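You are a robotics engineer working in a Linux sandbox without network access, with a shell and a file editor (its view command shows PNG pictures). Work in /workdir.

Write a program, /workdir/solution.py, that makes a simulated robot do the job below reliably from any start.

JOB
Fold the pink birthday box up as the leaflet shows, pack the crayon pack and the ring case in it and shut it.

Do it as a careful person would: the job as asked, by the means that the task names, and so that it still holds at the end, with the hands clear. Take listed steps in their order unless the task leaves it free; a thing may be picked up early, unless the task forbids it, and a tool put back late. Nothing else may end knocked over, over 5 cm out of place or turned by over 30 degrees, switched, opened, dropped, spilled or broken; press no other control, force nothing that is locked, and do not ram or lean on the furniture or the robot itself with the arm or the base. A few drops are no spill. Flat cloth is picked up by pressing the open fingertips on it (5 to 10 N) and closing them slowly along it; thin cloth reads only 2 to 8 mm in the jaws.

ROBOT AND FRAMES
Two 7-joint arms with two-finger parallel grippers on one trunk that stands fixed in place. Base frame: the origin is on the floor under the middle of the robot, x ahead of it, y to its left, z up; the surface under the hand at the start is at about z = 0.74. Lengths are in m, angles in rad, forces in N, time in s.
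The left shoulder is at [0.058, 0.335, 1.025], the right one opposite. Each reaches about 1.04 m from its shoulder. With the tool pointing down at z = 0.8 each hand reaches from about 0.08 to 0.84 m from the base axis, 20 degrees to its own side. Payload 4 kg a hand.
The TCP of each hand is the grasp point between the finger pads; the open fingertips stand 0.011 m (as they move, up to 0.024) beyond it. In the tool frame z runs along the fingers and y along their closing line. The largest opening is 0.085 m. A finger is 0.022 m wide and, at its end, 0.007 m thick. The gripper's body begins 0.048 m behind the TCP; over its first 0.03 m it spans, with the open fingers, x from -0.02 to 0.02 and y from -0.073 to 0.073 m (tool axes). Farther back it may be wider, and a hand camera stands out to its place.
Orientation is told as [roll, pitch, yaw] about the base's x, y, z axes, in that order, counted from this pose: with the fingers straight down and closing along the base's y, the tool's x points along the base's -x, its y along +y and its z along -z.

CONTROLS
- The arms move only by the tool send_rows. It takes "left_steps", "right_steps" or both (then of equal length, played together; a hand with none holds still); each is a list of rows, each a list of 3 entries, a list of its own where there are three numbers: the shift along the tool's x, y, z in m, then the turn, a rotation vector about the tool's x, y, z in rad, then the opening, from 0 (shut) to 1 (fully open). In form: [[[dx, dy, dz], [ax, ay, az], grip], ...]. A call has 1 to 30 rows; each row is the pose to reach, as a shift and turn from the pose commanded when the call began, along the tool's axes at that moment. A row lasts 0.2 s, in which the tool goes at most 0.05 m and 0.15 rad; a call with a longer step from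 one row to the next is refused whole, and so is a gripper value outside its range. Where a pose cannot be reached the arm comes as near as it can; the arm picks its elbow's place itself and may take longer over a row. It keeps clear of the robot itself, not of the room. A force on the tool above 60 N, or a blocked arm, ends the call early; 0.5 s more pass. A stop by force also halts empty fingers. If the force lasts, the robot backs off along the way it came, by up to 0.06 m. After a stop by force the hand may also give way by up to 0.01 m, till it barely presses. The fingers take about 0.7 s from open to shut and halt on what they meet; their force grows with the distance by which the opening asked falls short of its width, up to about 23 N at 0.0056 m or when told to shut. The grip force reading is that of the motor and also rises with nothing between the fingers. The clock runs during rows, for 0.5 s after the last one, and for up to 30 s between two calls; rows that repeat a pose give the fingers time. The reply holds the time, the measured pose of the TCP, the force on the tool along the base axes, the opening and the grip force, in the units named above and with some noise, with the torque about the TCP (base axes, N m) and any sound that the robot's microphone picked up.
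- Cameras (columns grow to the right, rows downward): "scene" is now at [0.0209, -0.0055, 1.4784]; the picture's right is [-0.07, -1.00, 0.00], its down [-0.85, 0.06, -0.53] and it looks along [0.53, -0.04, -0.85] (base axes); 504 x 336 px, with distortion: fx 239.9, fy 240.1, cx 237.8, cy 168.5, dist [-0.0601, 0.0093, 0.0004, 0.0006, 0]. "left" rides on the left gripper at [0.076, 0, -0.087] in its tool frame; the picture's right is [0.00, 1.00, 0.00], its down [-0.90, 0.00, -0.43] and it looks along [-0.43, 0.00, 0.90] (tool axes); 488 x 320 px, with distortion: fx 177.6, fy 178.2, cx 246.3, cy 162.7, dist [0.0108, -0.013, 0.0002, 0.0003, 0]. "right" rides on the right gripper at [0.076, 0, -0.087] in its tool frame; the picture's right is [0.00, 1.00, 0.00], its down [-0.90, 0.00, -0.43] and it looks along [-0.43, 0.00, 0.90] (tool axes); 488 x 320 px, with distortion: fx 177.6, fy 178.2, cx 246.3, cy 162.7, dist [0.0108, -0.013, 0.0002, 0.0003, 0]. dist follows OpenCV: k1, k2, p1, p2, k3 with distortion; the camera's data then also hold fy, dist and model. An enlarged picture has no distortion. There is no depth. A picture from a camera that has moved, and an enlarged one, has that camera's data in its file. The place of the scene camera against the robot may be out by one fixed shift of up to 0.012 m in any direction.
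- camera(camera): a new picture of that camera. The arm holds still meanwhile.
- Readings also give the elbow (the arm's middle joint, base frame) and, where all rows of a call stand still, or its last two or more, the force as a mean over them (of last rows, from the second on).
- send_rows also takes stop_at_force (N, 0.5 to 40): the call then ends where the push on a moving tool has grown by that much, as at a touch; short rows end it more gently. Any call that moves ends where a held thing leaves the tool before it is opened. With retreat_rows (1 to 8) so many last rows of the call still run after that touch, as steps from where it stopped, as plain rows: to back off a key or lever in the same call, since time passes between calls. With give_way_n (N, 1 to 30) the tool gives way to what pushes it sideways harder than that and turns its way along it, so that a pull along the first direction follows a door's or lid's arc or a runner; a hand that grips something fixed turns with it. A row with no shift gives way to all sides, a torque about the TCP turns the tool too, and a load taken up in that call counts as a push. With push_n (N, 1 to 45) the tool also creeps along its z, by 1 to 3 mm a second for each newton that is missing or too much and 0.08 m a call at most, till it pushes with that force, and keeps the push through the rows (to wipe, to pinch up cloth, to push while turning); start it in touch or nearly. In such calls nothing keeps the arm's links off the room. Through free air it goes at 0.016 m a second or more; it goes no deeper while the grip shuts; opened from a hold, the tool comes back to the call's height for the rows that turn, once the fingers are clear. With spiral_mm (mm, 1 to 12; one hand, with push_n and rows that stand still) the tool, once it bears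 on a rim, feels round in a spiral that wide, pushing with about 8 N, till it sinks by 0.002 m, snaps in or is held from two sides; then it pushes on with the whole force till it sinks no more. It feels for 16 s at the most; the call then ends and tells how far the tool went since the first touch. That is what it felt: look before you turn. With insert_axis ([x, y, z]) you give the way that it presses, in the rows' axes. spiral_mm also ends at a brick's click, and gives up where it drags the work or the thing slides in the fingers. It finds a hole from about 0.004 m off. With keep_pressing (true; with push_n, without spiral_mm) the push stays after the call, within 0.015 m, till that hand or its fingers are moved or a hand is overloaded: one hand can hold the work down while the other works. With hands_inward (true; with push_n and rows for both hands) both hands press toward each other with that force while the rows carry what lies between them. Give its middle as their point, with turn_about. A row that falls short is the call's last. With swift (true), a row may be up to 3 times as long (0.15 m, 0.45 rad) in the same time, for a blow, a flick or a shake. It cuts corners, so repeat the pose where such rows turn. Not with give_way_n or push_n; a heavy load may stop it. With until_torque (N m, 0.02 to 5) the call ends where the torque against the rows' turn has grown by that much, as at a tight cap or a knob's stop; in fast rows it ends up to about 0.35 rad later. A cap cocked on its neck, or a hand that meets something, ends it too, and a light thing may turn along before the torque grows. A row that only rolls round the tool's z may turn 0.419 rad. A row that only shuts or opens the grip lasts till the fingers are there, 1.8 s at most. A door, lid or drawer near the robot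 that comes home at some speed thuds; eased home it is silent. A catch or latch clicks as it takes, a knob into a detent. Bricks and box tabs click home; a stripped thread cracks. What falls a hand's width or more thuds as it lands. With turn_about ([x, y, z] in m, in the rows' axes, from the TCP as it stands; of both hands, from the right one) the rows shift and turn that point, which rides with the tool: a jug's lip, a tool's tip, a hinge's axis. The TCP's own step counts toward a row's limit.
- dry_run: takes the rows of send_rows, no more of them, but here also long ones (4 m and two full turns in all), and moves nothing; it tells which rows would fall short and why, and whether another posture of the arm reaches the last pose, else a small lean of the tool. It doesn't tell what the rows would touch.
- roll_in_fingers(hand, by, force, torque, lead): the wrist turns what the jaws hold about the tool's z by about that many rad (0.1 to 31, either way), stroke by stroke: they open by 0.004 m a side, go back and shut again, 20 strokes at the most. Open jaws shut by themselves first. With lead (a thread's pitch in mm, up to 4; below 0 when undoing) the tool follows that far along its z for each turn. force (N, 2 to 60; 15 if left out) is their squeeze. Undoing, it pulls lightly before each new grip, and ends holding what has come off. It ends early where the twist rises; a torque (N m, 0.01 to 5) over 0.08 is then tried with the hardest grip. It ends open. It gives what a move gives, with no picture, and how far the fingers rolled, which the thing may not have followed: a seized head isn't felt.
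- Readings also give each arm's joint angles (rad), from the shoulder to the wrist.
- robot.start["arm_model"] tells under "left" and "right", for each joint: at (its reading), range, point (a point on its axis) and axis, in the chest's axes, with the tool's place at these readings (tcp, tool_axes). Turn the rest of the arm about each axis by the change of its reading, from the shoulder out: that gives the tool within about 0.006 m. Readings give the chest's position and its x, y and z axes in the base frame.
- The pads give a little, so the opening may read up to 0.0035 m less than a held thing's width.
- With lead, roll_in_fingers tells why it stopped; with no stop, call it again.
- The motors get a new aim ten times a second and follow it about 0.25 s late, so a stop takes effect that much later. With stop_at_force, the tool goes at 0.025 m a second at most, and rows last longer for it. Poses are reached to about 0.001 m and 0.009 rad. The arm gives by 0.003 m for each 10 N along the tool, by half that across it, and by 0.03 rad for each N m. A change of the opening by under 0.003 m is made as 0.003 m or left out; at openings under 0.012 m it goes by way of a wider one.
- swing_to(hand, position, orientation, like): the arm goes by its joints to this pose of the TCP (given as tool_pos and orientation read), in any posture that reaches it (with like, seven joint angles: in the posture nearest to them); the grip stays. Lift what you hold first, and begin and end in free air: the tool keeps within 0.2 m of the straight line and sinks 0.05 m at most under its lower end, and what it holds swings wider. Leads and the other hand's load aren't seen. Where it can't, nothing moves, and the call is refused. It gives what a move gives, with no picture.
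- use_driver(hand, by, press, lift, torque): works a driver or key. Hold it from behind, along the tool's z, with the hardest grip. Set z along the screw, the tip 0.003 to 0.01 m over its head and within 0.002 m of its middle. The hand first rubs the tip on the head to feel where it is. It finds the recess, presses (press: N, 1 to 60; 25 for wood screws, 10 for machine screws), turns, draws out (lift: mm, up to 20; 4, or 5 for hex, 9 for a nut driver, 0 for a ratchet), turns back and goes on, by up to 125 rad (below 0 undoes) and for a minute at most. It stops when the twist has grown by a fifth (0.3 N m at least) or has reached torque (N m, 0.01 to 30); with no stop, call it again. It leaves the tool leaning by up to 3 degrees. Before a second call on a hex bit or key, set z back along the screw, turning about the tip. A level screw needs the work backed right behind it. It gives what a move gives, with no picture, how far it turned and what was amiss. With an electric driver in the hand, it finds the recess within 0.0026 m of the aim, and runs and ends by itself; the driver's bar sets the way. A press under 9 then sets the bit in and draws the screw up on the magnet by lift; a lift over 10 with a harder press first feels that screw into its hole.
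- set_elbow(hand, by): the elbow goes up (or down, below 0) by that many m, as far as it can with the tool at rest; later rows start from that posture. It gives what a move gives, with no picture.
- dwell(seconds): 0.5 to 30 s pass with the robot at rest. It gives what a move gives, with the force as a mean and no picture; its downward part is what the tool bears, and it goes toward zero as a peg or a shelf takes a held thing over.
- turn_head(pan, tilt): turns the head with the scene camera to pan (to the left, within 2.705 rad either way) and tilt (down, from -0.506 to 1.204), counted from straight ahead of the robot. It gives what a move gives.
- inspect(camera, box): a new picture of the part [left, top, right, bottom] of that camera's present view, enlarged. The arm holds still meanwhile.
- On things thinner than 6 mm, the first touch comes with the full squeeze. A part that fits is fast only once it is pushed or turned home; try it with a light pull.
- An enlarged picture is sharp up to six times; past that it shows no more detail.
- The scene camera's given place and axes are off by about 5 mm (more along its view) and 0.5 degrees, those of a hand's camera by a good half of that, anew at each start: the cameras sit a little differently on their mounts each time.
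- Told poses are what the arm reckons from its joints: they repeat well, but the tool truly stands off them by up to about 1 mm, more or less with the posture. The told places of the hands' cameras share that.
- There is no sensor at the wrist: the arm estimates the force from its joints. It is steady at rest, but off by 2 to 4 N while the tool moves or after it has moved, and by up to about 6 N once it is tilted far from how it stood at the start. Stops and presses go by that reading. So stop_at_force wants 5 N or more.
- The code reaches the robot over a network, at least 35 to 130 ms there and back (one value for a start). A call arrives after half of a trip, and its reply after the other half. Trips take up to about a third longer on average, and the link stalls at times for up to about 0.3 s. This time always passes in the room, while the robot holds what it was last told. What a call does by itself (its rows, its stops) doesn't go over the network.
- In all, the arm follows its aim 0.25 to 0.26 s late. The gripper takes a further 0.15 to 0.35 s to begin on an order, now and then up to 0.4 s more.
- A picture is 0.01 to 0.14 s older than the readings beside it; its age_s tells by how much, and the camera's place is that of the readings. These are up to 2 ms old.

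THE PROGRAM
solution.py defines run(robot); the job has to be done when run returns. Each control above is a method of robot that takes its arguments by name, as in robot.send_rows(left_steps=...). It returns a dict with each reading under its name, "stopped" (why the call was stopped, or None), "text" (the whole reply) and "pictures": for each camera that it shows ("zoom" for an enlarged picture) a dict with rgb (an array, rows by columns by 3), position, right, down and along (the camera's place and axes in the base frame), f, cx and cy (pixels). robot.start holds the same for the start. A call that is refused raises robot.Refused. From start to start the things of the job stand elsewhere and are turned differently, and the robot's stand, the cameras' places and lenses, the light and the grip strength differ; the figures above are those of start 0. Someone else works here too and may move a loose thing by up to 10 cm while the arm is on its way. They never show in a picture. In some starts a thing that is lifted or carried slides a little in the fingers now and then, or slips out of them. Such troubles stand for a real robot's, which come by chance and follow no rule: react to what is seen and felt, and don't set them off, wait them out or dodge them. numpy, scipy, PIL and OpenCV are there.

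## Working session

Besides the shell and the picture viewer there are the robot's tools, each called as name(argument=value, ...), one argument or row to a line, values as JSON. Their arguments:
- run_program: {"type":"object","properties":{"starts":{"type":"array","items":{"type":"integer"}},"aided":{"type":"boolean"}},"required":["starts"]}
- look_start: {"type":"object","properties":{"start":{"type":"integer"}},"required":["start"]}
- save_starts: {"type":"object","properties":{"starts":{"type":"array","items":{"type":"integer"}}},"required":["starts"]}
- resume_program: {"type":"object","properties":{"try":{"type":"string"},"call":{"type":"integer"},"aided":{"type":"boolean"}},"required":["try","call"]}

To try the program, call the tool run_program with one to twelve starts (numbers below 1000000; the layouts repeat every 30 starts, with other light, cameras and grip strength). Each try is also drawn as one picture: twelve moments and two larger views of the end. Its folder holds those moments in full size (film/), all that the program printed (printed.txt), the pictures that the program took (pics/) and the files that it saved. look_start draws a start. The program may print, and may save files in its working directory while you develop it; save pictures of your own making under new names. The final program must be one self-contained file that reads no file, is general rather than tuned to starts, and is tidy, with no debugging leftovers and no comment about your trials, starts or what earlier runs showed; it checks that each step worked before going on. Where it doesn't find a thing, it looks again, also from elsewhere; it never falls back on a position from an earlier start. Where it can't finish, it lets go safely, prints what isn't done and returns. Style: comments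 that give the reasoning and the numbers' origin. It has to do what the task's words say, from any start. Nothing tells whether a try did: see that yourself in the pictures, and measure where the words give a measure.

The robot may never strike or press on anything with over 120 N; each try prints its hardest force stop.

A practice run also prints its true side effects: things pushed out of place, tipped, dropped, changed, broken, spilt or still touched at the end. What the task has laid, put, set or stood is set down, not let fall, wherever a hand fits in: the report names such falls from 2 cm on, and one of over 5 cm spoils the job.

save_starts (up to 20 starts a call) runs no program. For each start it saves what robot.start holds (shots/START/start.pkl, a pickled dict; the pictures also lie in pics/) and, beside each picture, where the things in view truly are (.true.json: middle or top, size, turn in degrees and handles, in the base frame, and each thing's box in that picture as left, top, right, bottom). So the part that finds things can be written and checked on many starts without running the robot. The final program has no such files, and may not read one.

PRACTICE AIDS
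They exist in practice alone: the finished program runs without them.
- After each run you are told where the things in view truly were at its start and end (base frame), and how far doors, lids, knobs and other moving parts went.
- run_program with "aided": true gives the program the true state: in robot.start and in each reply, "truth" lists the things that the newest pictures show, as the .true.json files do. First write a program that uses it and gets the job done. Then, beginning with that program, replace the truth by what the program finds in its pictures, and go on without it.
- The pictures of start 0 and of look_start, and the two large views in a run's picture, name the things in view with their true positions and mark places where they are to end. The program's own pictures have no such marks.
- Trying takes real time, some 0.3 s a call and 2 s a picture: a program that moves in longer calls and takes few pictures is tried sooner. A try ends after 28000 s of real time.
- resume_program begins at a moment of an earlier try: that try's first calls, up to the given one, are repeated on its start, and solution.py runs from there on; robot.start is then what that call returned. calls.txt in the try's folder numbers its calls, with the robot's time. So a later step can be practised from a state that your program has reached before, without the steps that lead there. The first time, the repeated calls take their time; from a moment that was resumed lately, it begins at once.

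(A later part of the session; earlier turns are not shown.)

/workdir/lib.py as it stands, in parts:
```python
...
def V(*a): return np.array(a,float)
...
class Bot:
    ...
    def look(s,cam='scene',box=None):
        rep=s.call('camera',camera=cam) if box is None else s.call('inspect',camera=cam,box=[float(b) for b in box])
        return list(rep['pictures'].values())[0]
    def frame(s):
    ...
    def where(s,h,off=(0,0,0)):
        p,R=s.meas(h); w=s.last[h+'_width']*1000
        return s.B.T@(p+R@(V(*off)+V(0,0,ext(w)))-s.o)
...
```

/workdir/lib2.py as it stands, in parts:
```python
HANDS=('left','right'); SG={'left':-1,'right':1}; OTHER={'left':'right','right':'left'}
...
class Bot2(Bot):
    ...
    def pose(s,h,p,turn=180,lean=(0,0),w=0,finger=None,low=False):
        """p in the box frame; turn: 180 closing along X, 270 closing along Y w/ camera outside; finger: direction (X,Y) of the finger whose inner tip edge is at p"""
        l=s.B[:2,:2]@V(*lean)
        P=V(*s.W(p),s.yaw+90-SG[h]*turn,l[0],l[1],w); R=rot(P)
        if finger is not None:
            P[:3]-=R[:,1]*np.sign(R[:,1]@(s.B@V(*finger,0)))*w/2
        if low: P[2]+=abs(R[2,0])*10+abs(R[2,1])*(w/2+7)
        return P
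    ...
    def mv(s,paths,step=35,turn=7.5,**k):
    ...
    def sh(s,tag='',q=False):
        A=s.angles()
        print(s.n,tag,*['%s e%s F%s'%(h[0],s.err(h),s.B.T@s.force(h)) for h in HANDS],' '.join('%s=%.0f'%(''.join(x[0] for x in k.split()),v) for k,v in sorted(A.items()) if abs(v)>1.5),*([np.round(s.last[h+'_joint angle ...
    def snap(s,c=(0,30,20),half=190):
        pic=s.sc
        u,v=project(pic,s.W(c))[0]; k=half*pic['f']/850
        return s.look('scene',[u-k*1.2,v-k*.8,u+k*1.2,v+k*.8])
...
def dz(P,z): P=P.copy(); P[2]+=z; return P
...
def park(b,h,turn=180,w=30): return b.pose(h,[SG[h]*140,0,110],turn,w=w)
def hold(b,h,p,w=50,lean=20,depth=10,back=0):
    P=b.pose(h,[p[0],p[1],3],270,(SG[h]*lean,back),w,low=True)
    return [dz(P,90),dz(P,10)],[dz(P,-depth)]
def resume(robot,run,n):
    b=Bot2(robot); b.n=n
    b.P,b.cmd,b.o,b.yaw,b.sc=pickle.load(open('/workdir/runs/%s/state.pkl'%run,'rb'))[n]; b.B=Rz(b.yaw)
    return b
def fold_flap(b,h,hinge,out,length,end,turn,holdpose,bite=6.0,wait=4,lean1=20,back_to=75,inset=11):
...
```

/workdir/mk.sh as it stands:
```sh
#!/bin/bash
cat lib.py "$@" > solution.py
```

```bash
cd /workdir && head -n 15 runs/022_start21/printed.txt | cut -c1-170 | tail -n 12; cat > e9.py <<'EOF'
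def run(robot):
    b=resume(robot,'022_start21',75); b.snap(); b.frame(); print(b.o,b.yaw)
    h='right'; o='left'
    T=lambda z: b.pose(o,[-60,-62,z],270,(-30,0),0,low=True)
    b.mv({o:[dz(b.P[o],20),dz(b.P[o],85),T(85),T(64)]},step=20); b.sh('over')
    P=b.P[h].copy(); P[6]=13
    b.mv({h:[P]*3}); b.sh('loose'); print(b.last[h+'_width'])
    for z in (56,52,48,44,40):
        r=b.mv({o:[T(z)]},step=4); b.sh(z); print(r['text'][-150:] if z==44 else '')
    b.snap()
    P[6]=30
    b.mv({o:[T(90)],h:[P]*4}); b.sh('off')
    b.mv({h:[dz(P,80)]}); b.sh('rel'); b.snap()
EOF
./mk.sh lib2.py front.py e9.py
```

```text
49 pinch l e[ 2.4  3.3 12. ] F[-3.7 -0.9 22.9] r e[-0.6  3.6  0.5] F[-0.6  5.5  0.5] fw=9 iw=62 lbe=88 lfe=89 ls=91 rbe=91 rfe=88 rs=85 wt=18
0.0033
50 raised l e[ 2.5  3.5 13.2] F[-3.  -1.3 23.9] r e[-0.6 -1.3 -0.9] F[-1.7 -4.6 -2.7] bw=2 fw=86 lbe=88 lfe=89 ls=87 rbe=91 rfe=89 rs=85 wt=2
51 held l e[ 2.6  3.6 13.2] F[-3.  -1.2 24. ] r e[-0.4 -1.2 -0.7] F[-1.5 -4.4 -2.6] bw=2 fw=86 lbe=88 lfe=89 ls=87 rbe=91 rfe=89 rs=85 wt=2
52 open l e[ 2.7  3.7 12.4] F[-2.7 -2.1 22.1] r e[-0.1 -0.1 -0.4] F[ 0.4 -0.5  1. ] fw=81 iw=25 lbe=88 lfe=89 ls=87 rbe=91 rfe=88 rs=85 wt=10
53 45 l e[ 2.7  3.7 12.4] F[-2.6 -2.1 21.8] r e[-0.4 -0.   0.9] F[-0.4 -0.2  4.6] fw=84 iw=36 lbe=88 lfe=89 ls=87 rbe=91 rfe=89 rs=85 wt=14
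54 65 l e[ 2.7  3.7 12.4] F[-2.7 -2.  22.2] r e[-0.3  0.4  2.2] F[-0.4 -0.2  5.2] fw=86 iw=46 lbe=88 lfe=89 ls=87 rbe=91 rfe=89 rs=85 wt=18
55 85 l e[ 2.7  3.7 12.4] F[-2.5 -2.1 21.9] r e[-0.3  1.   2.4] F[-0.4  0.3  5.6] fw=87 iw=59 lbe=88 lfe=89 ls=87 rbe=91 rfe=89 rs=85 wt=22
56 100 l e[ 2.7  3.7 12.4] F[-2.6 -2.1 22. ] r e[-0.4  1.6  3. ] F[-0.8 -0.1  5.8] fw=90 iw=69 lbe=88 lfe=90 ls=87 rbe=91 rfe=90 rs=85 wt=22
57 115 l e[ 2.7  3.7 12.4] F[-2.5 -2.1 22. ] r e[-0.6  1.1  2.4] F[-0.4  2.1  6.1] fw=90 iw=84 lbe=88 lfe=90 ls=87 rbe=91 rfe=91 rs=85 wt=22
58 held l e[ 2.8  3.7 12.4] F[-2.5 -2.1 22. ] r e[-0.6  1.2  2.1] F[-0.5  2.2  5.5] fw=90 iw=85 lbe=88 lfe=90 ls=87 rbe=91 rfe=91 rs=85 wt=22
60 rel l e[ 2.8  3.7 12.4] F[-2.3 -1.9 21.6] r e[ 0.4 -0.4  0.4] F[0.6 0.8 1. ] fw=51 iw=47 lbe=88 lfe=90 ls=87 rbe=91 rfe=88 rs=85 wt=9
```

resume_program(
  try="022_start21",
  call=75,
  aided=true,
)

```text
start 21: the program ran to its end; ended at 193 s after 12 calls; force stops 0; side effects: party box front is still touched; party box inner is still touched; picture: runs/023_start21/film.png
truly, at the start (base frame, m): pink birthday box middle [0.436, 0.011, 0.741], turned -81.0 degrees; crayon pack middle [0.588, -0.187, 0.748], turned 174.0 degrees; pink birthday box inside top [0.438, 0.012, 0.743], turned -81.0 degrees; ring case middle [0.516, 0.233, 0.753], turned -3.0 degrees; pink birthday box right side middle [0.453, -0.094, 0.741], turned to -0.0 degrees (shut 90.0, open 0.0); pink birthday box right front ear middle [0.362, -0.109, 0.741], turned to -0.0 degrees (shut 90.0, open 0.0); pink birthday box left side middle [0.42, 0.117, 0.741], turned to -0.0 degrees (shut 90.0, open 0.0); pink birthday box right back ear middle [0.544, -0.08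, 0.741], turned to 0.0 degrees (shut 90.0, open 0.0); pink birthday box left back ear middle [0.51, 0.132, 0.741], turned to 0.0 degrees (shut 90.0, open 0.0); pink birthday box left front ear middle [0.328, 0.103, 0.741], turned to -0.0 degrees (shut 90.0, open 0.0); pink birthday box front wall middle [0.345, -0.003, 0.741], turned to -0.0 degrees (shut 90.0, open 0.0); pink birthday box wall top middle [0.317, -0.008, 0.741], turned to -0.0 degrees (shut 90.0, open 0.0); pink birthday box back wall middle [0.528, 0.026, 0.741], turned to -0.0 degrees (shut 90.0, open 0.0); pink birthday box inner wall middle [0.289, -0.012, 0.741], turned to -0.0 degrees (shut 90.0, open 0.0); pink birthday box right lid wing middle [0.632, -0.055, 0.741], turned to 0.0 degrees (shut 90.0, open 0.0); pink birthday box left lid wing middle [0.601, 0.135, 0.741], turned to 0.0 degrees (shut 90.0, open 0.0)
truly, at the end (base frame, m): pink birthday box middle [0.44, 0.002, 0.793], turned -75.0 degrees; crayon pack middle [0.588, -0.187, 0.748], turned 174.0 degrees; pink birthday box inside top [0.442, 0.003, 0.794], turned -75.0 degrees; pink birthday box wall top middle [0.373, 0.002, 0.854], turned to 41.4 degrees (shut 90.0, open 0.0); pink birthday box inner wall middle [0.396, 0.005, 0.842], turned to 84.7 degrees (shut 90.0, open 0.0); pink birthday box front wall middle [0.373, -0.006, 0.827], turned to 81.0 degrees (shut 90.0, open 0.0); pink birthday box left front ear middle [0.367, 0.045, 0.812], turned to 88.8 degrees (shut 90.0, open 0.0); pink birthday box right front ear middle [0.393, -0.053, 0.842], turned to 88.8 degrees (shut 90.0, open 0.0); pink birthday box left side middle [0.421, 0.086, 0.794], turned to 88.3 degrees (shut 90.0, open 0.0); pink birthday box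 right side middle [0.462, -0.066, 0.841], turned to 88.2 degrees (shut 90.0, open 0.0); pink birthday box left back ear middle [0.49, 0.074, 0.794], turned to 88.3 degrees (shut 90.0, open 0.0); pink birthday box right back ear middle [0.516, -0.025, 0.825], turned to 90.4 degrees (shut 90.0, open 0.0); pink birthday box back wall middle [0.529, 0.023, 0.782], turned to 2.8 degrees (shut 90.0, open 0.0); pink birthday box left lid wing middle [0.592, 0.134, 0.75], turned to 1.1 degrees (shut 90.0, open 0.0); pink birthday box lid middle [0.613, 0.045, 0.777], turned to 2.1 degrees (shut 90.0, open 0.0); pink birthday box right lid wing middle [0.641, -0.043, 0.804], turned to 0.0 degrees (shut 90.0, open 0.0)
truly, parts that move: pink birthday box right side turns from 90 (shut) to 0 (open) degrees: -0 at the start, -0 to 89.7 on the way, 88.2 at the end; pink birthday box right front ear turns from 90 (shut) to 0 (open) degrees: -0 at the start, -0 to 90.9 on the way, 88.8 at the end; pink birthday box left side turns from 90 (shut) to 0 (open) degrees: -0 at the start, -0 to 91.9 on the way, 88.3 at the end; pink birthday box right back ear turns from 90 (shut) to 0 (open) degrees: 0 at the start, 0 to 91 on the way, 90.4 at the end; pink birthday box left back ear turns from 90 (shut) to 0 (open) degrees: 0 at the start, 0 to 88.8 on the way, 88.3 at the end; pink birthday box left front ear turns from 90 (shut) to 0 (open) degrees: -0 at the start, -0 to 90.1 on the way, 88.8 at the end; pink birthday box front wall turns from 90 (shut) to 0 (open) degrees: -0 at the start, -0 to 90.6 on the way, 81 at the end; pink birthday box wall top turns from 90 (shut) to 0 (open) degrees: -0 at the start, -0 to 72.8 on the way, 41.4 at the end
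[447.  15. 740.] -79.38034472384487
77 over l e[ 0.6 -0.4 -0.3] F[-0.  -1.2  1.2] r e[-0.1  0.5  1.8] F[ 1.7 -0.   5.6] fw=90 iw=121 lbe=89 lfe=90 ls=88 rbe=91 rfe=90 rs=88 wt=58
78 loose l e[ 0.5 -0.3 -0.1] F[ 0.  -1.   1.3] r e[-0.1  0.4  0.5] F[ 0.2 -0.2  2. ] fw=90 iw=122 lbe=89 lfe=90 ls=88 rbe=91 rfe=90 rs=88 wt=46
0.0139
79 56 l e[0.6 0.5 1.4] F[-1.2 -1.4  7.4] r e[-0.2  0.4  0.4] F[ 0.1 -0.2  1.7] fw=90 iw=122 lbe=89 lfe=90 ls=88 rbe=91 rfe=90 rs=88 wt=46

80 52 l e[0.7 1.  4.4] F[-1.1 -1.1 13.8] r e[-0.3  0.2  0.3] F[-0.1 -0.5  1.4] fw=90 iw=116 lbe=89 lfe=90 ls=88 rbe=91 rfe=90 rs=88 wt=53

81 48 l e[0.8 2.  6.5] F[-1.5 -0.3 21.3] r e[-0.3  0.1  0.3] F[-0.2 -0.6  1. ] fw=90 iw=103 lbe=89 lfe=90 ls=88 rbe=91 rfe=90 rs=88 wt=67

82 44 l e[ 0.9  2.7 10. ] F[-1.8 -1.6 27.9] r e[-0.3  0.1  0.2] F[-0.  -0.7  0.9] fw=90 iw=98 lbe=89 lfe=90 ls=88 rbe=91 rfe=90 rs=88 wt=73
283, -2.443]
chest position: [-0.0002, 0.0, 1.0248]
chest axes: [[1.0, 0.0, 0.0003], [0.0, 1.0, 0.0], [-0.0003, 0.0, 1.0]]
head pan, tilt: [0.0, 1.03]
83 40 l e[ 0.9  2.7 13.9] F[-3.1 -3.  38.6] r e[-0.3  0.   0.2] F[ 0.  -0.5  0.9] fw=90 iw=98 lbe=89 lfe=90 ls=88 rbe=91 rfe=90 rs=88 wt=73

85 off l e[ 0.5 -0.1 -0.9] F[-0.2 -0.3  0.7] r e[0.  1.2 0.7] F[-0.   0.8  1.8] fw=88 iw=98 lbe=89 lfe=89 ls=88 rbe=91 rfe=89 rs=88 wt=53
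86 rel l e[ 0.4  0.2 -0.8] F[-0.8  1.1  0.8] r e[ 0.6 -0.  -0.7] F[-0.6  0.1 -0.2] bw=3 fw=81 iw=85 lbe=88 lfe=89 ls=88 l=2 rbe=90 rfe=89 rs=88 wt=41
```

```bash
cd /workdir && cat > e9.py <<'EOF'
def run(robot):
    b=resume(robot,'023_start21',82); b.snap(); b.frame(); print(b.o,b.yaw)
    h='right'; o='left'
    T=lambda z: b.pose(o,[-60,-62,z],270,(-30,0),0,low=True)
    z0=b.P[h][2]-740; print(z0, b.where(h))
    for y,z in ((-56,0),(-58,0),(-60,-1),(-62,-2),(-64,-3),(-66,-5)):
        r=b.mv({h:[b.pose(h,[6,y,z0+z],270,(0,0),17,finger=(0,1))]*2},step=4); b.sh(y)
    b.snap()
    P=b.P[h].copy(); P[6]=60
    b.mv({o:[T(90)]}); b.sh('off')
    b.mv({h:[P]*4}); b.sh('rel'); b.snap()
EOF
./mk.sh lib2.py front.py e9.py
```

```text
(no output)
```

resume_program(
  try="023_start21",
  call=82,
  aided=true,
)

```text
start 21: the program ran to its end; ended at 199 s after 11 calls; force stops 0; side effects: party box inner is still touched; picture: runs/024_start21/film.png
truly, at the start (base frame, m): pink birthday box middle [0.436, 0.011, 0.741], turned -81.0 degrees; crayon pack middle [0.588, -0.187, 0.748], turned 174.0 degrees; pink birthday box inside top [0.438, 0.012, 0.743], turned -81.0 degrees; ring case middle [0.516, 0.233, 0.753], turned -3.0 degrees; pink birthday box right side middle [0.453, -0.094, 0.741], turned to -0.0 degrees (shut 90.0, open 0.0); pink birthday box right front ear middle [0.362, -0.109, 0.741], turned to -0.0 degrees (shut 90.0, open 0.0); pink birthday box left side middle [0.42, 0.117, 0.741], turned to -0.0 degrees (shut 90.0, open 0.0); pink birthday box right back ear middle [0.544, -0.08, 0.741], turned to 0.0 degrees (shut 90.0, open 0.0); pink birthday box left back ear middle [0.51, 0.132, 0.741], turned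 to 0.0 degrees (shut 90.0, open 0.0); pink birthday box left front ear middle [0.328, 0.103, 0.741], turned to -0.0 degrees (shut 90.0, open 0.0); pink birthday box front wall middle [0.345, -0.003, 0.741], turned to -0.0 degrees (shut 90.0, open 0.0); pink birthday box wall top middle [0.317, -0.008, 0.741], turned to -0.0 degrees (shut 90.0, open 0.0); pink birthday box back wall middle [0.528, 0.026, 0.741], turned to -0.0 degrees (shut 90.0, open 0.0); pink birthday box inner wall middle [0.289, -0.012, 0.741], turned to -0.0 degrees (shut 90.0, open 0.0); pink birthday box right lid wing middle [0.632, -0.055, 0.741], turned to 0.0 degrees (shut 90.0, open 0.0); pink birthday box left lid wing middle [0.601, 0.135, 0.741], turned to 0.0 degrees (shut 90.0, open 0.0)
truly, at the end (base frame, m): pink birthday box middle [0.432, 0.004, 0.742], turned -88.0 degrees; crayon pack middle [0.588, -0.187, 0.748], turned 174.0 degrees; pink birthday box inside top [0.434, 0.005, 0.743], turned -88.0 degrees; ring case middle [0.516, 0.233, 0.753], turned -3.0 degrees; pink birthday box inner wall middle [0.384, 0.002, 0.779], turned to 88.9 degrees (shut 90.0, open 0.0); pink birthday box wall top middle [0.365, 0.002, 0.795], turned to 50.9 degrees (shut 90.0, open 0.0); pink birthday box front wall middle [0.364, 0.002, 0.767], turned to 85.9 degrees (shut 90.0, open 0.0); pink birthday box right front ear middle [0.371, -0.051, 0.768], turned to 89.2 degrees (shut 90.0, open 0.0); pink birthday box left front ear middle [0.366, 0.055, 0.768], turned to 89.2 degrees (shut 90.0, open 0.0); pink birthday box right side middle [0.436, -0.078, 0.767], turned to 88.2 degrees (shut 90.0, open 0.0); pink birthday box left side middle [0.429, 0.087, 0.767], turned to 88.2 degrees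 (shut 90.0, open 0.0); pink birthday box right back ear middle [0.497, -0.047, 0.768], turned to 90.6 degrees (shut 90.0, open 0.0); pink birthday box left back ear middle [0.494, 0.061, 0.768], turned to 88.6 degrees (shut 90.0, open 0.0); pink birthday box back wall middle [0.524, 0.008, 0.742], turned to -0.0 degrees (shut 90.0, open 0.0); pink birthday box lid middle [0.611, 0.012, 0.741], turned to 0.0 degrees (shut 90.0, open 0.0); pink birthday box right lid wing middle [0.618, -0.084, 0.742], turned to 0.0 degrees (shut 90.0, open 0.0)
truly, parts that move: pink birthday box right side turns from 90 (shut) to 0 (open) degrees: -0 at the start, -0 to 88.5 on the way, 88.2 at the end; pink birthday box right front ear turns from 90 (shut) to 0 (open) degrees: -0 at the start, -0 to 90 on the way, 89.2 at the end; pink birthday box left side turns from 90 (shut) to 0 (open) degrees: -0 at the start, -0 to 88.5 on the way, 88.2 at the end; pink birthday box right back ear turns from 90 (shut) to 0 (open) degrees: 0 at the start, 0 to 90.8 on the way, 90.6 at the end; pink birthday box left back ear turns from 90 (shut) to 0 (open) degrees: 0 at the start, 0 to 88.8 on the way, 88.6 at the end; pink birthday box left front ear turns from 90 (shut) to 0 (open) degrees: -0 at the start, -0 to 90 on the way, 89.2 at the end; pink birthday box front wall turns from 90 (shut) to 0 (open) degrees: -0 at the start, -0 to 90.6 on the way, 85.9 at the end; pink birthday box wall top turns from 90 (shut) to 0 (open) degrees: -0 at the start, -0 to 74.8 on the way, 50.9 at the end
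[445.  14. 740.] -79.78913230892209
26.600000000000023 [  4.5 -60.7  26.6]
84 -56 l e[1.  1.7 9.5] F[-2.6 -2.8 27.8] r e[-0.2  0.9  0.2] F[-0.8  1.7  1. ] fw=89 iw=96 lbe=89 lfe=90 ls=88 rbe=91 rfe=90 rs=88 wt=75
85 -58 l e[1.  1.7 9.5] F[-2.5 -2.8 27.9] r e[-0.   2.4 -0.1] F[-0.4  4.9 -0.4] fw=89 iw=96 lbe=89 lfe=90 ls=88 rbe=91 rfe=90 rs=88 wt=75
86 -60 l e[1.1 1.5 9.5] F[-2.4 -3.  27.8] r e[0.2 3.  1. ] F[-1.2  6.2  0.7] fw=89 iw=96 lbe=89 lfe=90 ls=88 rbe=91 rfe=90 rs=88 wt=75
87 -62 l e[1.  1.4 9.5] F[-2.4 -3.1 27.9] r e[0.2 4.5 1.9] F[0.7 7.1 2.8] fw=89 iw=96 lbe=89 lfe=90 ls=88 rbe=91 rfe=90 rs=88 wt=75
88 -64 l e[1.1 1.3 9.5] F[-2.2 -3.3 27.8] r e[0.5 4.9 2.6] F[0.7 7.8 4. ] fw=89 iw=96 lbe=89 lfe=90 ls=88 rbe=91 rfe=90 rs=88 wt=75
89 -66 l e[1.1 1.3 9.5] F[-2.2 -3.4 27.9] r e[0.4 6.7 4.3] F[1.9 9.2 7.3] fw=89 iw=96 lbe=89 lfe=90 ls=88 rbe=91 rfe=90 rs=88 wt=75
91 off l e[ 0.1  0.2 -0.5] F[ 0.8 -0.8  0.3] r e[0.4 0.4 0.1] F[-0.5  0.2  2.8] fw=89 iw=102 lbe=89 lfe=90 ls=88 rbe=91 rfe=90 rs=88 wt=68
92 rel l e[ 0.4  0.2 -0.8] F[ 0.8 -0.5  0.4] r e[0.6 0.9 0.4] F[0.4 0.3 1.8] fw=86 iw=89 lbe=89 lfe=89 ls=88 rbe=91 rfe=89 rs=88 wt=51
```

```bash
cd /workdir && cat > e9.py <<'EOF'
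def run(robot):
    b=resume(robot,'023_start21',77); b.snap(); b.frame(); print(b.o,b.yaw)
    h='right'; o='left'
    T=lambda z: b.pose(o,[-60,-62,z],270,(-30,0),0,low=True)
    P=b.P[h].copy()
    for z in (52,46,41):
        r=b.mv({o:[T(z)]},step=4); b.sh(z)
    for z in (5,10,15,20):
        r=b.mv({h:[dz(P,-z)]},step=4); b.sh(-z); print(b.last[h+'_width'])
    b.snap()
    b.mv({o:[T(90)],h:[dz(P,-4)]}); b.sh('off')
    P=b.P[h].copy(); P[6]=60
    b.mv({h:[P]*4}); b.sh('rel'); b.snap()
EOF
./mk.sh lib2.py front.py e9.py
```

```text
(no output)
```

resume_program(
  try="023_start21",
  call=77,
  aided=true,
)

```text
start 21: the program ran to its end; ended at 194 s after 12 calls; force stops 0; side effects: none; picture: runs/025_start21/film.png
truly, at the start (base frame, m): pink birthday box middle [0.436, 0.011, 0.741], turned -81.0 degrees; crayon pack middle [0.588, -0.187, 0.748], turned 174.0 degrees; pink birthday box inside top [0.438, 0.012, 0.743], turned -81.0 degrees; ring case middle [0.516, 0.233, 0.753], turned -3.0 degrees; pink birthday box right side middle [0.453, -0.094, 0.741], turned to -0.0 degrees (shut 90.0, open 0.0); pink birthday box right front ear middle [0.362, -0.109, 0.741], turned to -0.0 degrees (shut 90.0, open 0.0); pink birthday box left side middle [0.42, 0.117, 0.741], turned to -0.0 degrees (shut 90.0, open 0.0); pink birthday box right back ear middle [0.544, -0.08, 0.741], turned to 0.0 degrees (shut 90.0, open 0.0); pink birthday box left back ear middle [0.51, 0.132, 0.741], turned to 0.0 degrees (shut 90.0, open 0.0); pink birthday box left front ear middle [0.328, 0.103, 0.741], turned to -0.0 degrees (shut 90.0, open 0.0); pink birthday box front wall middle [0.345, -0.003, 0.741], turned to -0.0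 degrees (shut 90.0, open 0.0); pink birthday box wall top middle [0.317, -0.008, 0.741], turned to -0.0 degrees (shut 90.0, open 0.0); pink birthday box back wall middle [0.528, 0.026, 0.741], turned to -0.0 degrees (shut 90.0, open 0.0); pink birthday box inner wall middle [0.289, -0.012, 0.741], turned to -0.0 degrees (shut 90.0, open 0.0); pink birthday box right lid wing middle [0.632, -0.055, 0.741], turned to 0.0 degrees (shut 90.0, open 0.0); pink birthday box left lid wing middle [0.601, 0.135, 0.741], turned to 0.0 degrees (shut 90.0, open 0.0)
truly, at the end (base frame, m): pink birthday box middle [0.448, 0.015, 0.742], turned -79.0 degrees; crayon pack middle [0.588, -0.187, 0.748], turned 174.0 degrees; pink birthday box inside top [0.45, 0.015, 0.743], turned -79.0 degrees; ring case middle [0.516, 0.233, 0.753], turned -3.0 degrees; pink birthday box wall top middle [0.386, 0.003, 0.793], turned to 84.1 degrees (shut 90.0, open 0.0); pink birthday box inner wall middle [0.39, 0.004, 0.768], turned to 95.0 degrees (shut 90.0, open 0.0); pink birthday box front wall middle [0.383, 0.003, 0.767], turned to 89.5 degrees (shut 90.0, open 0.0); pink birthday box right front ear middle [0.396, -0.048, 0.768], turned to 89.6 degrees (shut 90.0, open 0.0); pink birthday box left front ear middle [0.376, 0.055, 0.768], turned to 89.6 degrees (shut 90.0, open 0.0); pink birthday box right side middle [0.463, -0.065, 0.767], turned to 89.0 degrees (shut 90.0, open 0.0); pink birthday box left side middle [0.433, 0.096, 0.767], turned to 89.0 degrees (shut 90.0, open 0.0); pink birthday box right back ear middle [0.52, -0.026, 0.768], turned to 90.8 degrees (shut 90.0, open 0.0); pink birthday box left back ear middle [0.501, 0.079, 0.768], turned to 88.7 degrees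 (shut 90.0, open 0.0); pink birthday box back wall middle [0.539, 0.032, 0.742], turned to -0.1 degrees (shut 90.0, open 0.0); pink birthday box lid middle [0.625, 0.048, 0.742], turned to 0.1 degrees (shut 90.0, open 0.0); pink birthday box right lid wing middle [0.645, -0.046, 0.742], turned to 0.0 degrees (shut 90.0, open 0.0)
truly, parts that move: pink birthday box right side turns from 90 (shut) to 0 (open) degrees: -0 at the start, -0 to 89 on the way, 89 at the end; pink birthday box right front ear turns from 90 (shut) to 0 (open) degrees: -0 at the start, -0 to 90 on the way, 89.6 at the end; pink birthday box left side turns from 90 (shut) to 0 (open) degrees: -0 at the start, -0 to 89 on the way, 89 at the end; pink birthday box right back ear turns from 90 (shut) to 0 (open) degrees: 0 at the start, 0 to 90.8 on the way, 90.8 at the end; pink birthday box left back ear turns from 90 (shut) to 0 (open) degrees: 0 at the start, 0 to 88.8 on the way, 88.7 at the end; pink birthday box left front ear turns from 90 (shut) to 0 (open) degrees: -0 at the start, -0 to 90 on the way, 89.6 at the end; pink birthday box front wall turns from 90 (shut) to 0 (open) degrees: -0 at the start, -0 to 90.6 on the way, 89.5 at the end; pink birthday box wall top turns from 90 (shut) to 0 (open) degrees: -0 at the start, -0 to 85.6 on the way, 84.1 at the end
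[447.  15. 740.] -79.03480331486207
79 52 l e[0.5 0.5 4.5] F[-1.5 -2.8 15.5] r e[-0.3  0.7  1.5] F[1.3 1.1 4.8] fw=90 iw=121 lbe=89 lfe=90 ls=88 rbe=91 rfe=90 rs=88 wt=59
80 46 l e[ 0.5  0.6 10.2] F[-3.1 -4.6 30.9] r e[-0.2  0.8  1.5] F[1.4 1.4 4.8] fw=90 iw=120 lbe=89 lfe=90 ls=88 rbe=91 rfe=90 rs=88 wt=59
81 41 l e[ 0.4  0.8 15.2] F[-4.4 -6.4 44.1] r e[-0.2  0.9  1.4] F[1.4 1.9 4.7] fw=90 iw=120 lbe=89 lfe=90 ls=88 rbe=91 rfe=90 rs=88 wt=60
82 -5 l e[ 0.5  1.1 15. ] F[-4.4 -5.9 43.4] r e[-0.1  0.9  6.2] F[ 2.8 -1.2 15.2] fw=90 iw=118 lbe=89 lfe=90 ls=88 rbe=91 rfe=90 rs=88 wt=62
0.0092
  ! 83 heard click, click
83 -10 l e[ 0.5  1.9 13. ] F[-6.8 -4.5 45.3] r e[0.2 1.1 9.3] F[ 3.4 -1.9 21.4] fw=90 iw=101 lbe=89 lfe=90 ls=89 rbe=91 rfe=90 rs=89 wt=80
0.0096
84 -15 l e[ 0.5  2.  12.8] F[-3.9 -3.1 37.5] r e[ 0.2  1.3 14. ] F[ 5.8 -5.1 32.6] fw=90 iw=99 lbe=89 lfe=90 ls=89 rbe=91 rfe=90 rs=89 wt=82
0.0096
85 -20 l e[ 0.5  2.  12.5] F[-4.1 -3.  37.1] r e[ 0.   1.3 18.7] F[ 7.3 -5.7 38.9] fw=90 iw=96 lbe=89 lfe=90 ls=89 rbe=91 rfe=90 rs=89 wt=84
0.0096
87 off l e[ 0.2  0.1 -0.8] F[-1.  -0.6  0.7] r e[0.1 1.5 2.6] F[0.4 1.6 6.3] fw=90 iw=95 lbe=89 lfe=90 ls=89 rbe=91 rfe=90 rs=89 wt=86
88 rel l e[ 0.3  0.1 -1. ] F[-1.  -0.5  0.8] r e[ 0.1  0.5 -0.4] F[0.6 0.3 2.2] fw=90 iw=95 lbe=89 lfe=90 ls=89 rbe=91 rfe=90 rs=89 wt=84
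```

```bash
cd /workdir && cat > e9.py <<'EOF'
def run(robot):
    b=resume(robot,'023_start21',77); b.snap(); b.frame(); print(b.o,b.yaw)
    h='right'; o='left'
    T=lambda z: b.pose(o,[-60,-62,z],270,(-30,0),0,low=True)
    P=b.P[h].copy()
    r=b.mv({o:[T(45)]},step=4); b.sh('press'); print(b.last[h+'_gripper_force'])
    for w,z in ((6,0),(9.3,0),(9.3,6),(0,10),(0,16)):
        P[6]=w; r=b.mv({h:[dz(P,-z)]*3},step=4); b.sh((w,z)); print(b.last[h+'_width'],b.last[h+'_gripper_force'])
        if 'heard' in r: break
    P[6]=0
    b.mv({o:[T(100)],h:[dz(P,-3)]}); b.sh('off')
    Q=b.P[h].copy(); Q[:3]+=b.B@V(0,-110,0)
    b.mv({h:[Q],o:[park(b,o,270,0)]},step=15); b.sh('pulled',1)
    Q[6]=50; b.mv({h:[Q]*4+[dz(Q,80),park(b,h,180)]}); b.sc=b.look('scene'); b.frame(); print(b.o,b.yaw)
    for h in ('right','left'):
        s=SG[h]; o=OTHER[h]
        fold_flap(b,h,[s*77,193],[s,0],43,172,180,hold(b,o,[-s*30,190],w=0),back_to=85)
        up=lambda h,turn: b.pose(h,[SG[h]*110,190,120],turn,w=0)
        b.mv({o:[dz(b.P[o],100),up(o,180 if h=='right' else 270)],h:[b.up(h,100),up(h,270)]}); b.frame(); print(b.o,b.yaw)
    fold_flap(b,'right',[25,240.5],[0,1],42.5,182,270,hold(b,'left',[-35,165],w=0),back_to=90)
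    b.mv({h:[b.up(h,120),b.pose(h,[SG[h]*150,100,140],270,w=0)] for h in HANDS}); b.frame(); print(b.o,b.yaw)
    b.snap((0,100,20)); b.sh('',1)
EOF
./mk.sh lib2.py front.py e9.py
```

```text
(no output)
```

resume_program(
  try="023_start21",
  call=77,
  aided=true,
)

```text
start 21: the program ran to its end; ended at 257 s after 33 calls; force stops 0; side effects: none; picture: runs/026_start21/film.png
truly, at the start (base frame, m): pink birthday box middle [0.436, 0.011, 0.741], turned -81.0 degrees; crayon pack middle [0.588, -0.187, 0.748], turned 174.0 degrees; pink birthday box inside top [0.438, 0.012, 0.743], turned -81.0 degrees; ring case middle [0.516, 0.233, 0.753], turned -3.0 degrees; pink birthday box right side middle [0.453, -0.094, 0.741], turned to -0.0 degrees (shut 90.0, open 0.0); pink birthday box right front ear middle [0.362, -0.109, 0.741], turned to -0.0 degrees (shut 90.0, open 0.0); pink birthday box left side middle [0.42, 0.117, 0.741], turned to -0.0 degrees (shut 90.0, open 0.0); pink birthday box right back ear middle [0.544, -0.08, 0.741], turned to 0.0 degrees (shut 90.0, open 0.0); pink birthday box left back ear middle [0.51, 0.132, 0.741], turned to 0.0 degrees (shut 90.0, open 0.0); pink birthday box left front ear middle [0.328, 0.103, 0.741], turned to -0.0 degrees (shut 90.0, open 0.0); pink birthday box front wall middle [0.345, -0.003, 0.741], turned to -0.0 degrees (shut 90.0, open 0.0); pink birthday box wall top middle [0.317, -0.008, 0.741], turned to -0.0 degrees (shut 90.0, open 0.0); pink birthday box back wall middle [0.528, 0.026, 0.741], turned to -0.0 degrees (shut 90.0, open 0.0); pink birthday box inner wall middle [0.289, -0.012, 0.741], turned to -0.0 degrees (shut 90.0, open 0.0); pink birthday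 box right lid wing middle [0.632, -0.055, 0.741], turned to 0.0 degrees (shut 90.0, open 0.0); pink birthday box left lid wing middle [0.601, 0.135, 0.741], turned to 0.0 degrees (shut 90.0, open 0.0)
truly, at the end (base frame, m): pink birthday box middle [0.339, -0.004, 0.742], turned -80.0 degrees; crayon pack middle [0.588, -0.187, 0.748], turned 174.0 degrees; pink birthday box inside top [0.341, -0.004, 0.743], turned -80.0 degrees; ring case middle [0.516, 0.233, 0.753], turned -3.0 degrees; pink birthday box left back ear middle [0.393, 0.059, 0.768], turned to 88.6 degrees (shut 90.0, open 0.0); pink birthday box right back ear middle [0.41, -0.047, 0.768], turned to 90.7 degrees (shut 90.0, open 0.0); pink birthday box right lid wing middle [0.531, -0.047, 0.76], turned to 98.7 degrees (shut 90.0, open 0.0); pink birthday box left lid wing middle [0.507, 0.099, 0.76], turned to 99.5 degrees (shut 90.0, open 0.0); pink birthday box left side middle [0.326, 0.076, 0.767], turned to 88.8 degrees (shut 90.0, open 0.0); pink birthday box right side middle [0.353, -0.085, 0.767], turned to 88.8 degrees (shut 90.0, open 0.0); pink birthday box back wall middle [0.43, 0.011, 0.742], turned to -0.1 degrees (shut 90.0, open 0.0); pink birthday box left front ear middle [0.268, 0.037, 0.768], turned to 89.6 degrees (shut 90.0, open 0.0); pink birthday box lid middle [0.516, 0.025, 0.741], turned to 0.1 degrees (shut 90.0, open 0.0); pink birthday box wall top middle [0.277, -0.015, 0.793], turned to 78.1 degrees (shut 90.0, open 0.0); pink birthday box inner wall middle [0.28, -0.014, 0.769], turned to 100.9 degrees (shut 90.0, open 0.0); pink birthday box front wall middle [0.273, -0.016, 0.767], turned to 89.6 degrees (shut 90.0, open 0.0)
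truly, parts that move: pink birthday box right side turns from 90 (shut) to 0 (open) degrees: -0 at the start, -0 to 88.8 on the way, 88.8 at the end; pink birthday box right front ear turns from 90 (shut) to 0 (open) degrees: -0 at the start, -0 to 90 on the way, 89.6 at the end; pink birthday box left side turns from 90 (shut) to 0 (open) degrees: -0 at the start, -0 to 88.8 on the way, 88.8 at the end; pink birthday box right back ear turns from 90 (shut) to 0 (open) degrees: 0 at the start, 0 to 90.8 on the way, 90.7 at the end; pink birthday box left back ear turns from 90 (shut) to 0 (open) degrees: 0 at the start, 0 to 88.8 on the way, 88.6 at the end; pink birthday box left front ear turns from 90 (shut) to 0 (open) degrees: -0 at the start, -0 to 90 on the way, 89.6 at the end; pink birthday box front wall turns from 90 (shut) to 0 (open) degrees: -0 at the start, -0 to 90.6 on the way, 89.6 at the end; pink birthday box wall top turns from 90 (shut) to 0 (open) degrees: -0 at the start, -0 to 80.2 on the way, 78.1 at the end
l e[0.7 2.  9.1] F[-2.  -2.3 26.9] r e[ 0.1  0.9 -0.6] F[0.9 1.9 0.3] fw=90 iw=100 lbe=89 lfe=90 ls=89 rbe=91 rfe=90 rs=89 wt=80
0.0096 2.9
82 off l e[ 0.3  0.3 -0.7] F[-0.5 -0.5  0.7] r e[-0.   0.9  1.5] F[0.4 1.4 6.8] fw=90 iw=101 lbe=89 lfe=90 ls=89 rbe=91 rfe=90 rs=89 wt=80
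83 pulled l e[ 0.2  0.3 -0.1] F[-0.1 -1.1  0.3] r e[-0.5  2.7  1.7] F[0.6 3.8 6.8] fw=90 iw=101 lbe=89 lfe=90 ls=89 rbe=91 rfe=90 rs=89 wt=80 [ 0.4  0.4 -0.1  1.9  0.1  0.8 -2.3] [ 0.9  0.6 -0.1  2.1  0.1  0.5 -2.4]
[340.  -6. 740.] -79.5
88 bite l e[0.4 0.4 9.3] F[-5.1 -5.1 20.7] r e[5.4 0.3 1. ] F[6.2 0.1 3.6] iw=101 lbe=89 lfe=90 ls=89 rbe=91 rfe=90 rs=89
89 lift l e[0.4 0.4 9.3] F[-5.2 -5.  20.6] r e[ 6.6  0.4 -0.4] F[7.8 0.6 1.5] iw=101 lbe=89 lfe=90 ls=89 rbe=91 rfe=90 rlw=36 rs=89
91 bent l e[0.5 0.5 9.3] F[-5.  -4.8 20.4] r e[-0.6  0.3  1.4] F[ 0.5 -1.5  4.7] iw=101 lbe=89 lfe=90 ls=89 rbe=91 rfe=90 rlw=170 rs=89
92 rel l e[0.5 0.6 9.3] F[-4.9 -4.8 20.4] r e[0.3 0.8 0.4] F[ 0.4 -0.1 -0.2] iw=101 lbe=89 lfe=90 ls=89 rbe=91 rlw=99 rs=89 wt=78
[340.  -6. 740.] -79.5
96 bite l e[-4.7 -0.1  0.4] F[-7.3 -2.4  6.3] r e[0.  0.6 9.5] F[ 3.3 -6.1 17.7] iw=101 lbe=89 ls=89 rbe=91 rfe=90 rlw=99 rs=89 wt=78
97 lift l e[-6.8  0.6 -1.6] F[-9.1 -0.3  2.4] r e[0.2 0.9 9.4] F[ 3.5 -5.9 17.4] iw=101 lbe=89 lfe=90 llw=34 ls=89 rbe=91 rfe=90 rlw=99 rs=89
99 bent l e[ 0.9 -0.2  0.9] F[ 0.2 -0.3  5. ] r e[0.2 1.  9.4] F[ 3.3 -5.6 17.3] iw=101 lbe=89 lfe=90 llw=171 ls=89 rbe=91 rfe=90 rlw=99 rs=89
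100 rel l e[-0.1 -0.4 -0.8] F[-0.1 -1.5 -0.1] r e[0.2 1.1 9.4] F[ 3.2 -5.6 17.4] iw=101 lbe=89 llw=100 ls=89 rbe=91 rfe=90 rlw=99 rs=89 wt=78
[341.  -6. 740.] -79.72666935837071
104 bite l e[1.3 0.  9.6] F[-3.4 -6.  20.8] r e[1.7 5.1 1.6] F[ 0.4  9.5 -0.6] iw=101 lbe=89 lfe=90 llw=100 ls=89 rbe=91 rlw=99 rs=89 wt=78
105 lift l e[ 1.5 -0.1  9.6] F[-2.8 -5.9 20.7] r e[2.4 4.  2.2] F[0.7 6.8 0.7] iw=101 lbe=89 lfe=90 llw=100 ls=89 lf=41 rbe=91 rlw=99 rs=89 wt=78
107 bent l e[1.5 0.1 9.6] F[-2.5 -5.5 20.5] r e[-0.1  0.6  1.5] F[-0.  -1.2  3.6] iw=101 lbe=89 lfe=90 llw=100 ls=89 lf=24 rbe=91 rlw=99 rs=89 wt=78
108 rel l e[1.5 0.1 9.6] F[-2.5 -5.5 20.4] r e[-0.3  0.3  0.8] F[ 0.4 -0.7 -1.3] iw=101 lbe=89 lfe=90 llw=100 ls=89 lf=24 rbe=91 rlw=99 rs=89 wt=78
[339.  -4. 740.] -80.47997813422586
110  l e[ 0.4  0.6 -0.7] F[ 0.1 -1.3  1.8] r e[ 0.1  0.7 -1.2] F[-0.9 -0.6 -0.5] iw=101 lbe=89 lfe=90 llw=100 ls=89 rbe=91 rfe=90 rlw=99 rs=89 wt=78 [ 0.3  0.4 -0.2  1.9  0.1  0.9 -2.3] [ 0.4  0.5 -0.1  1.7  0.1  0.9 -1.9]
```

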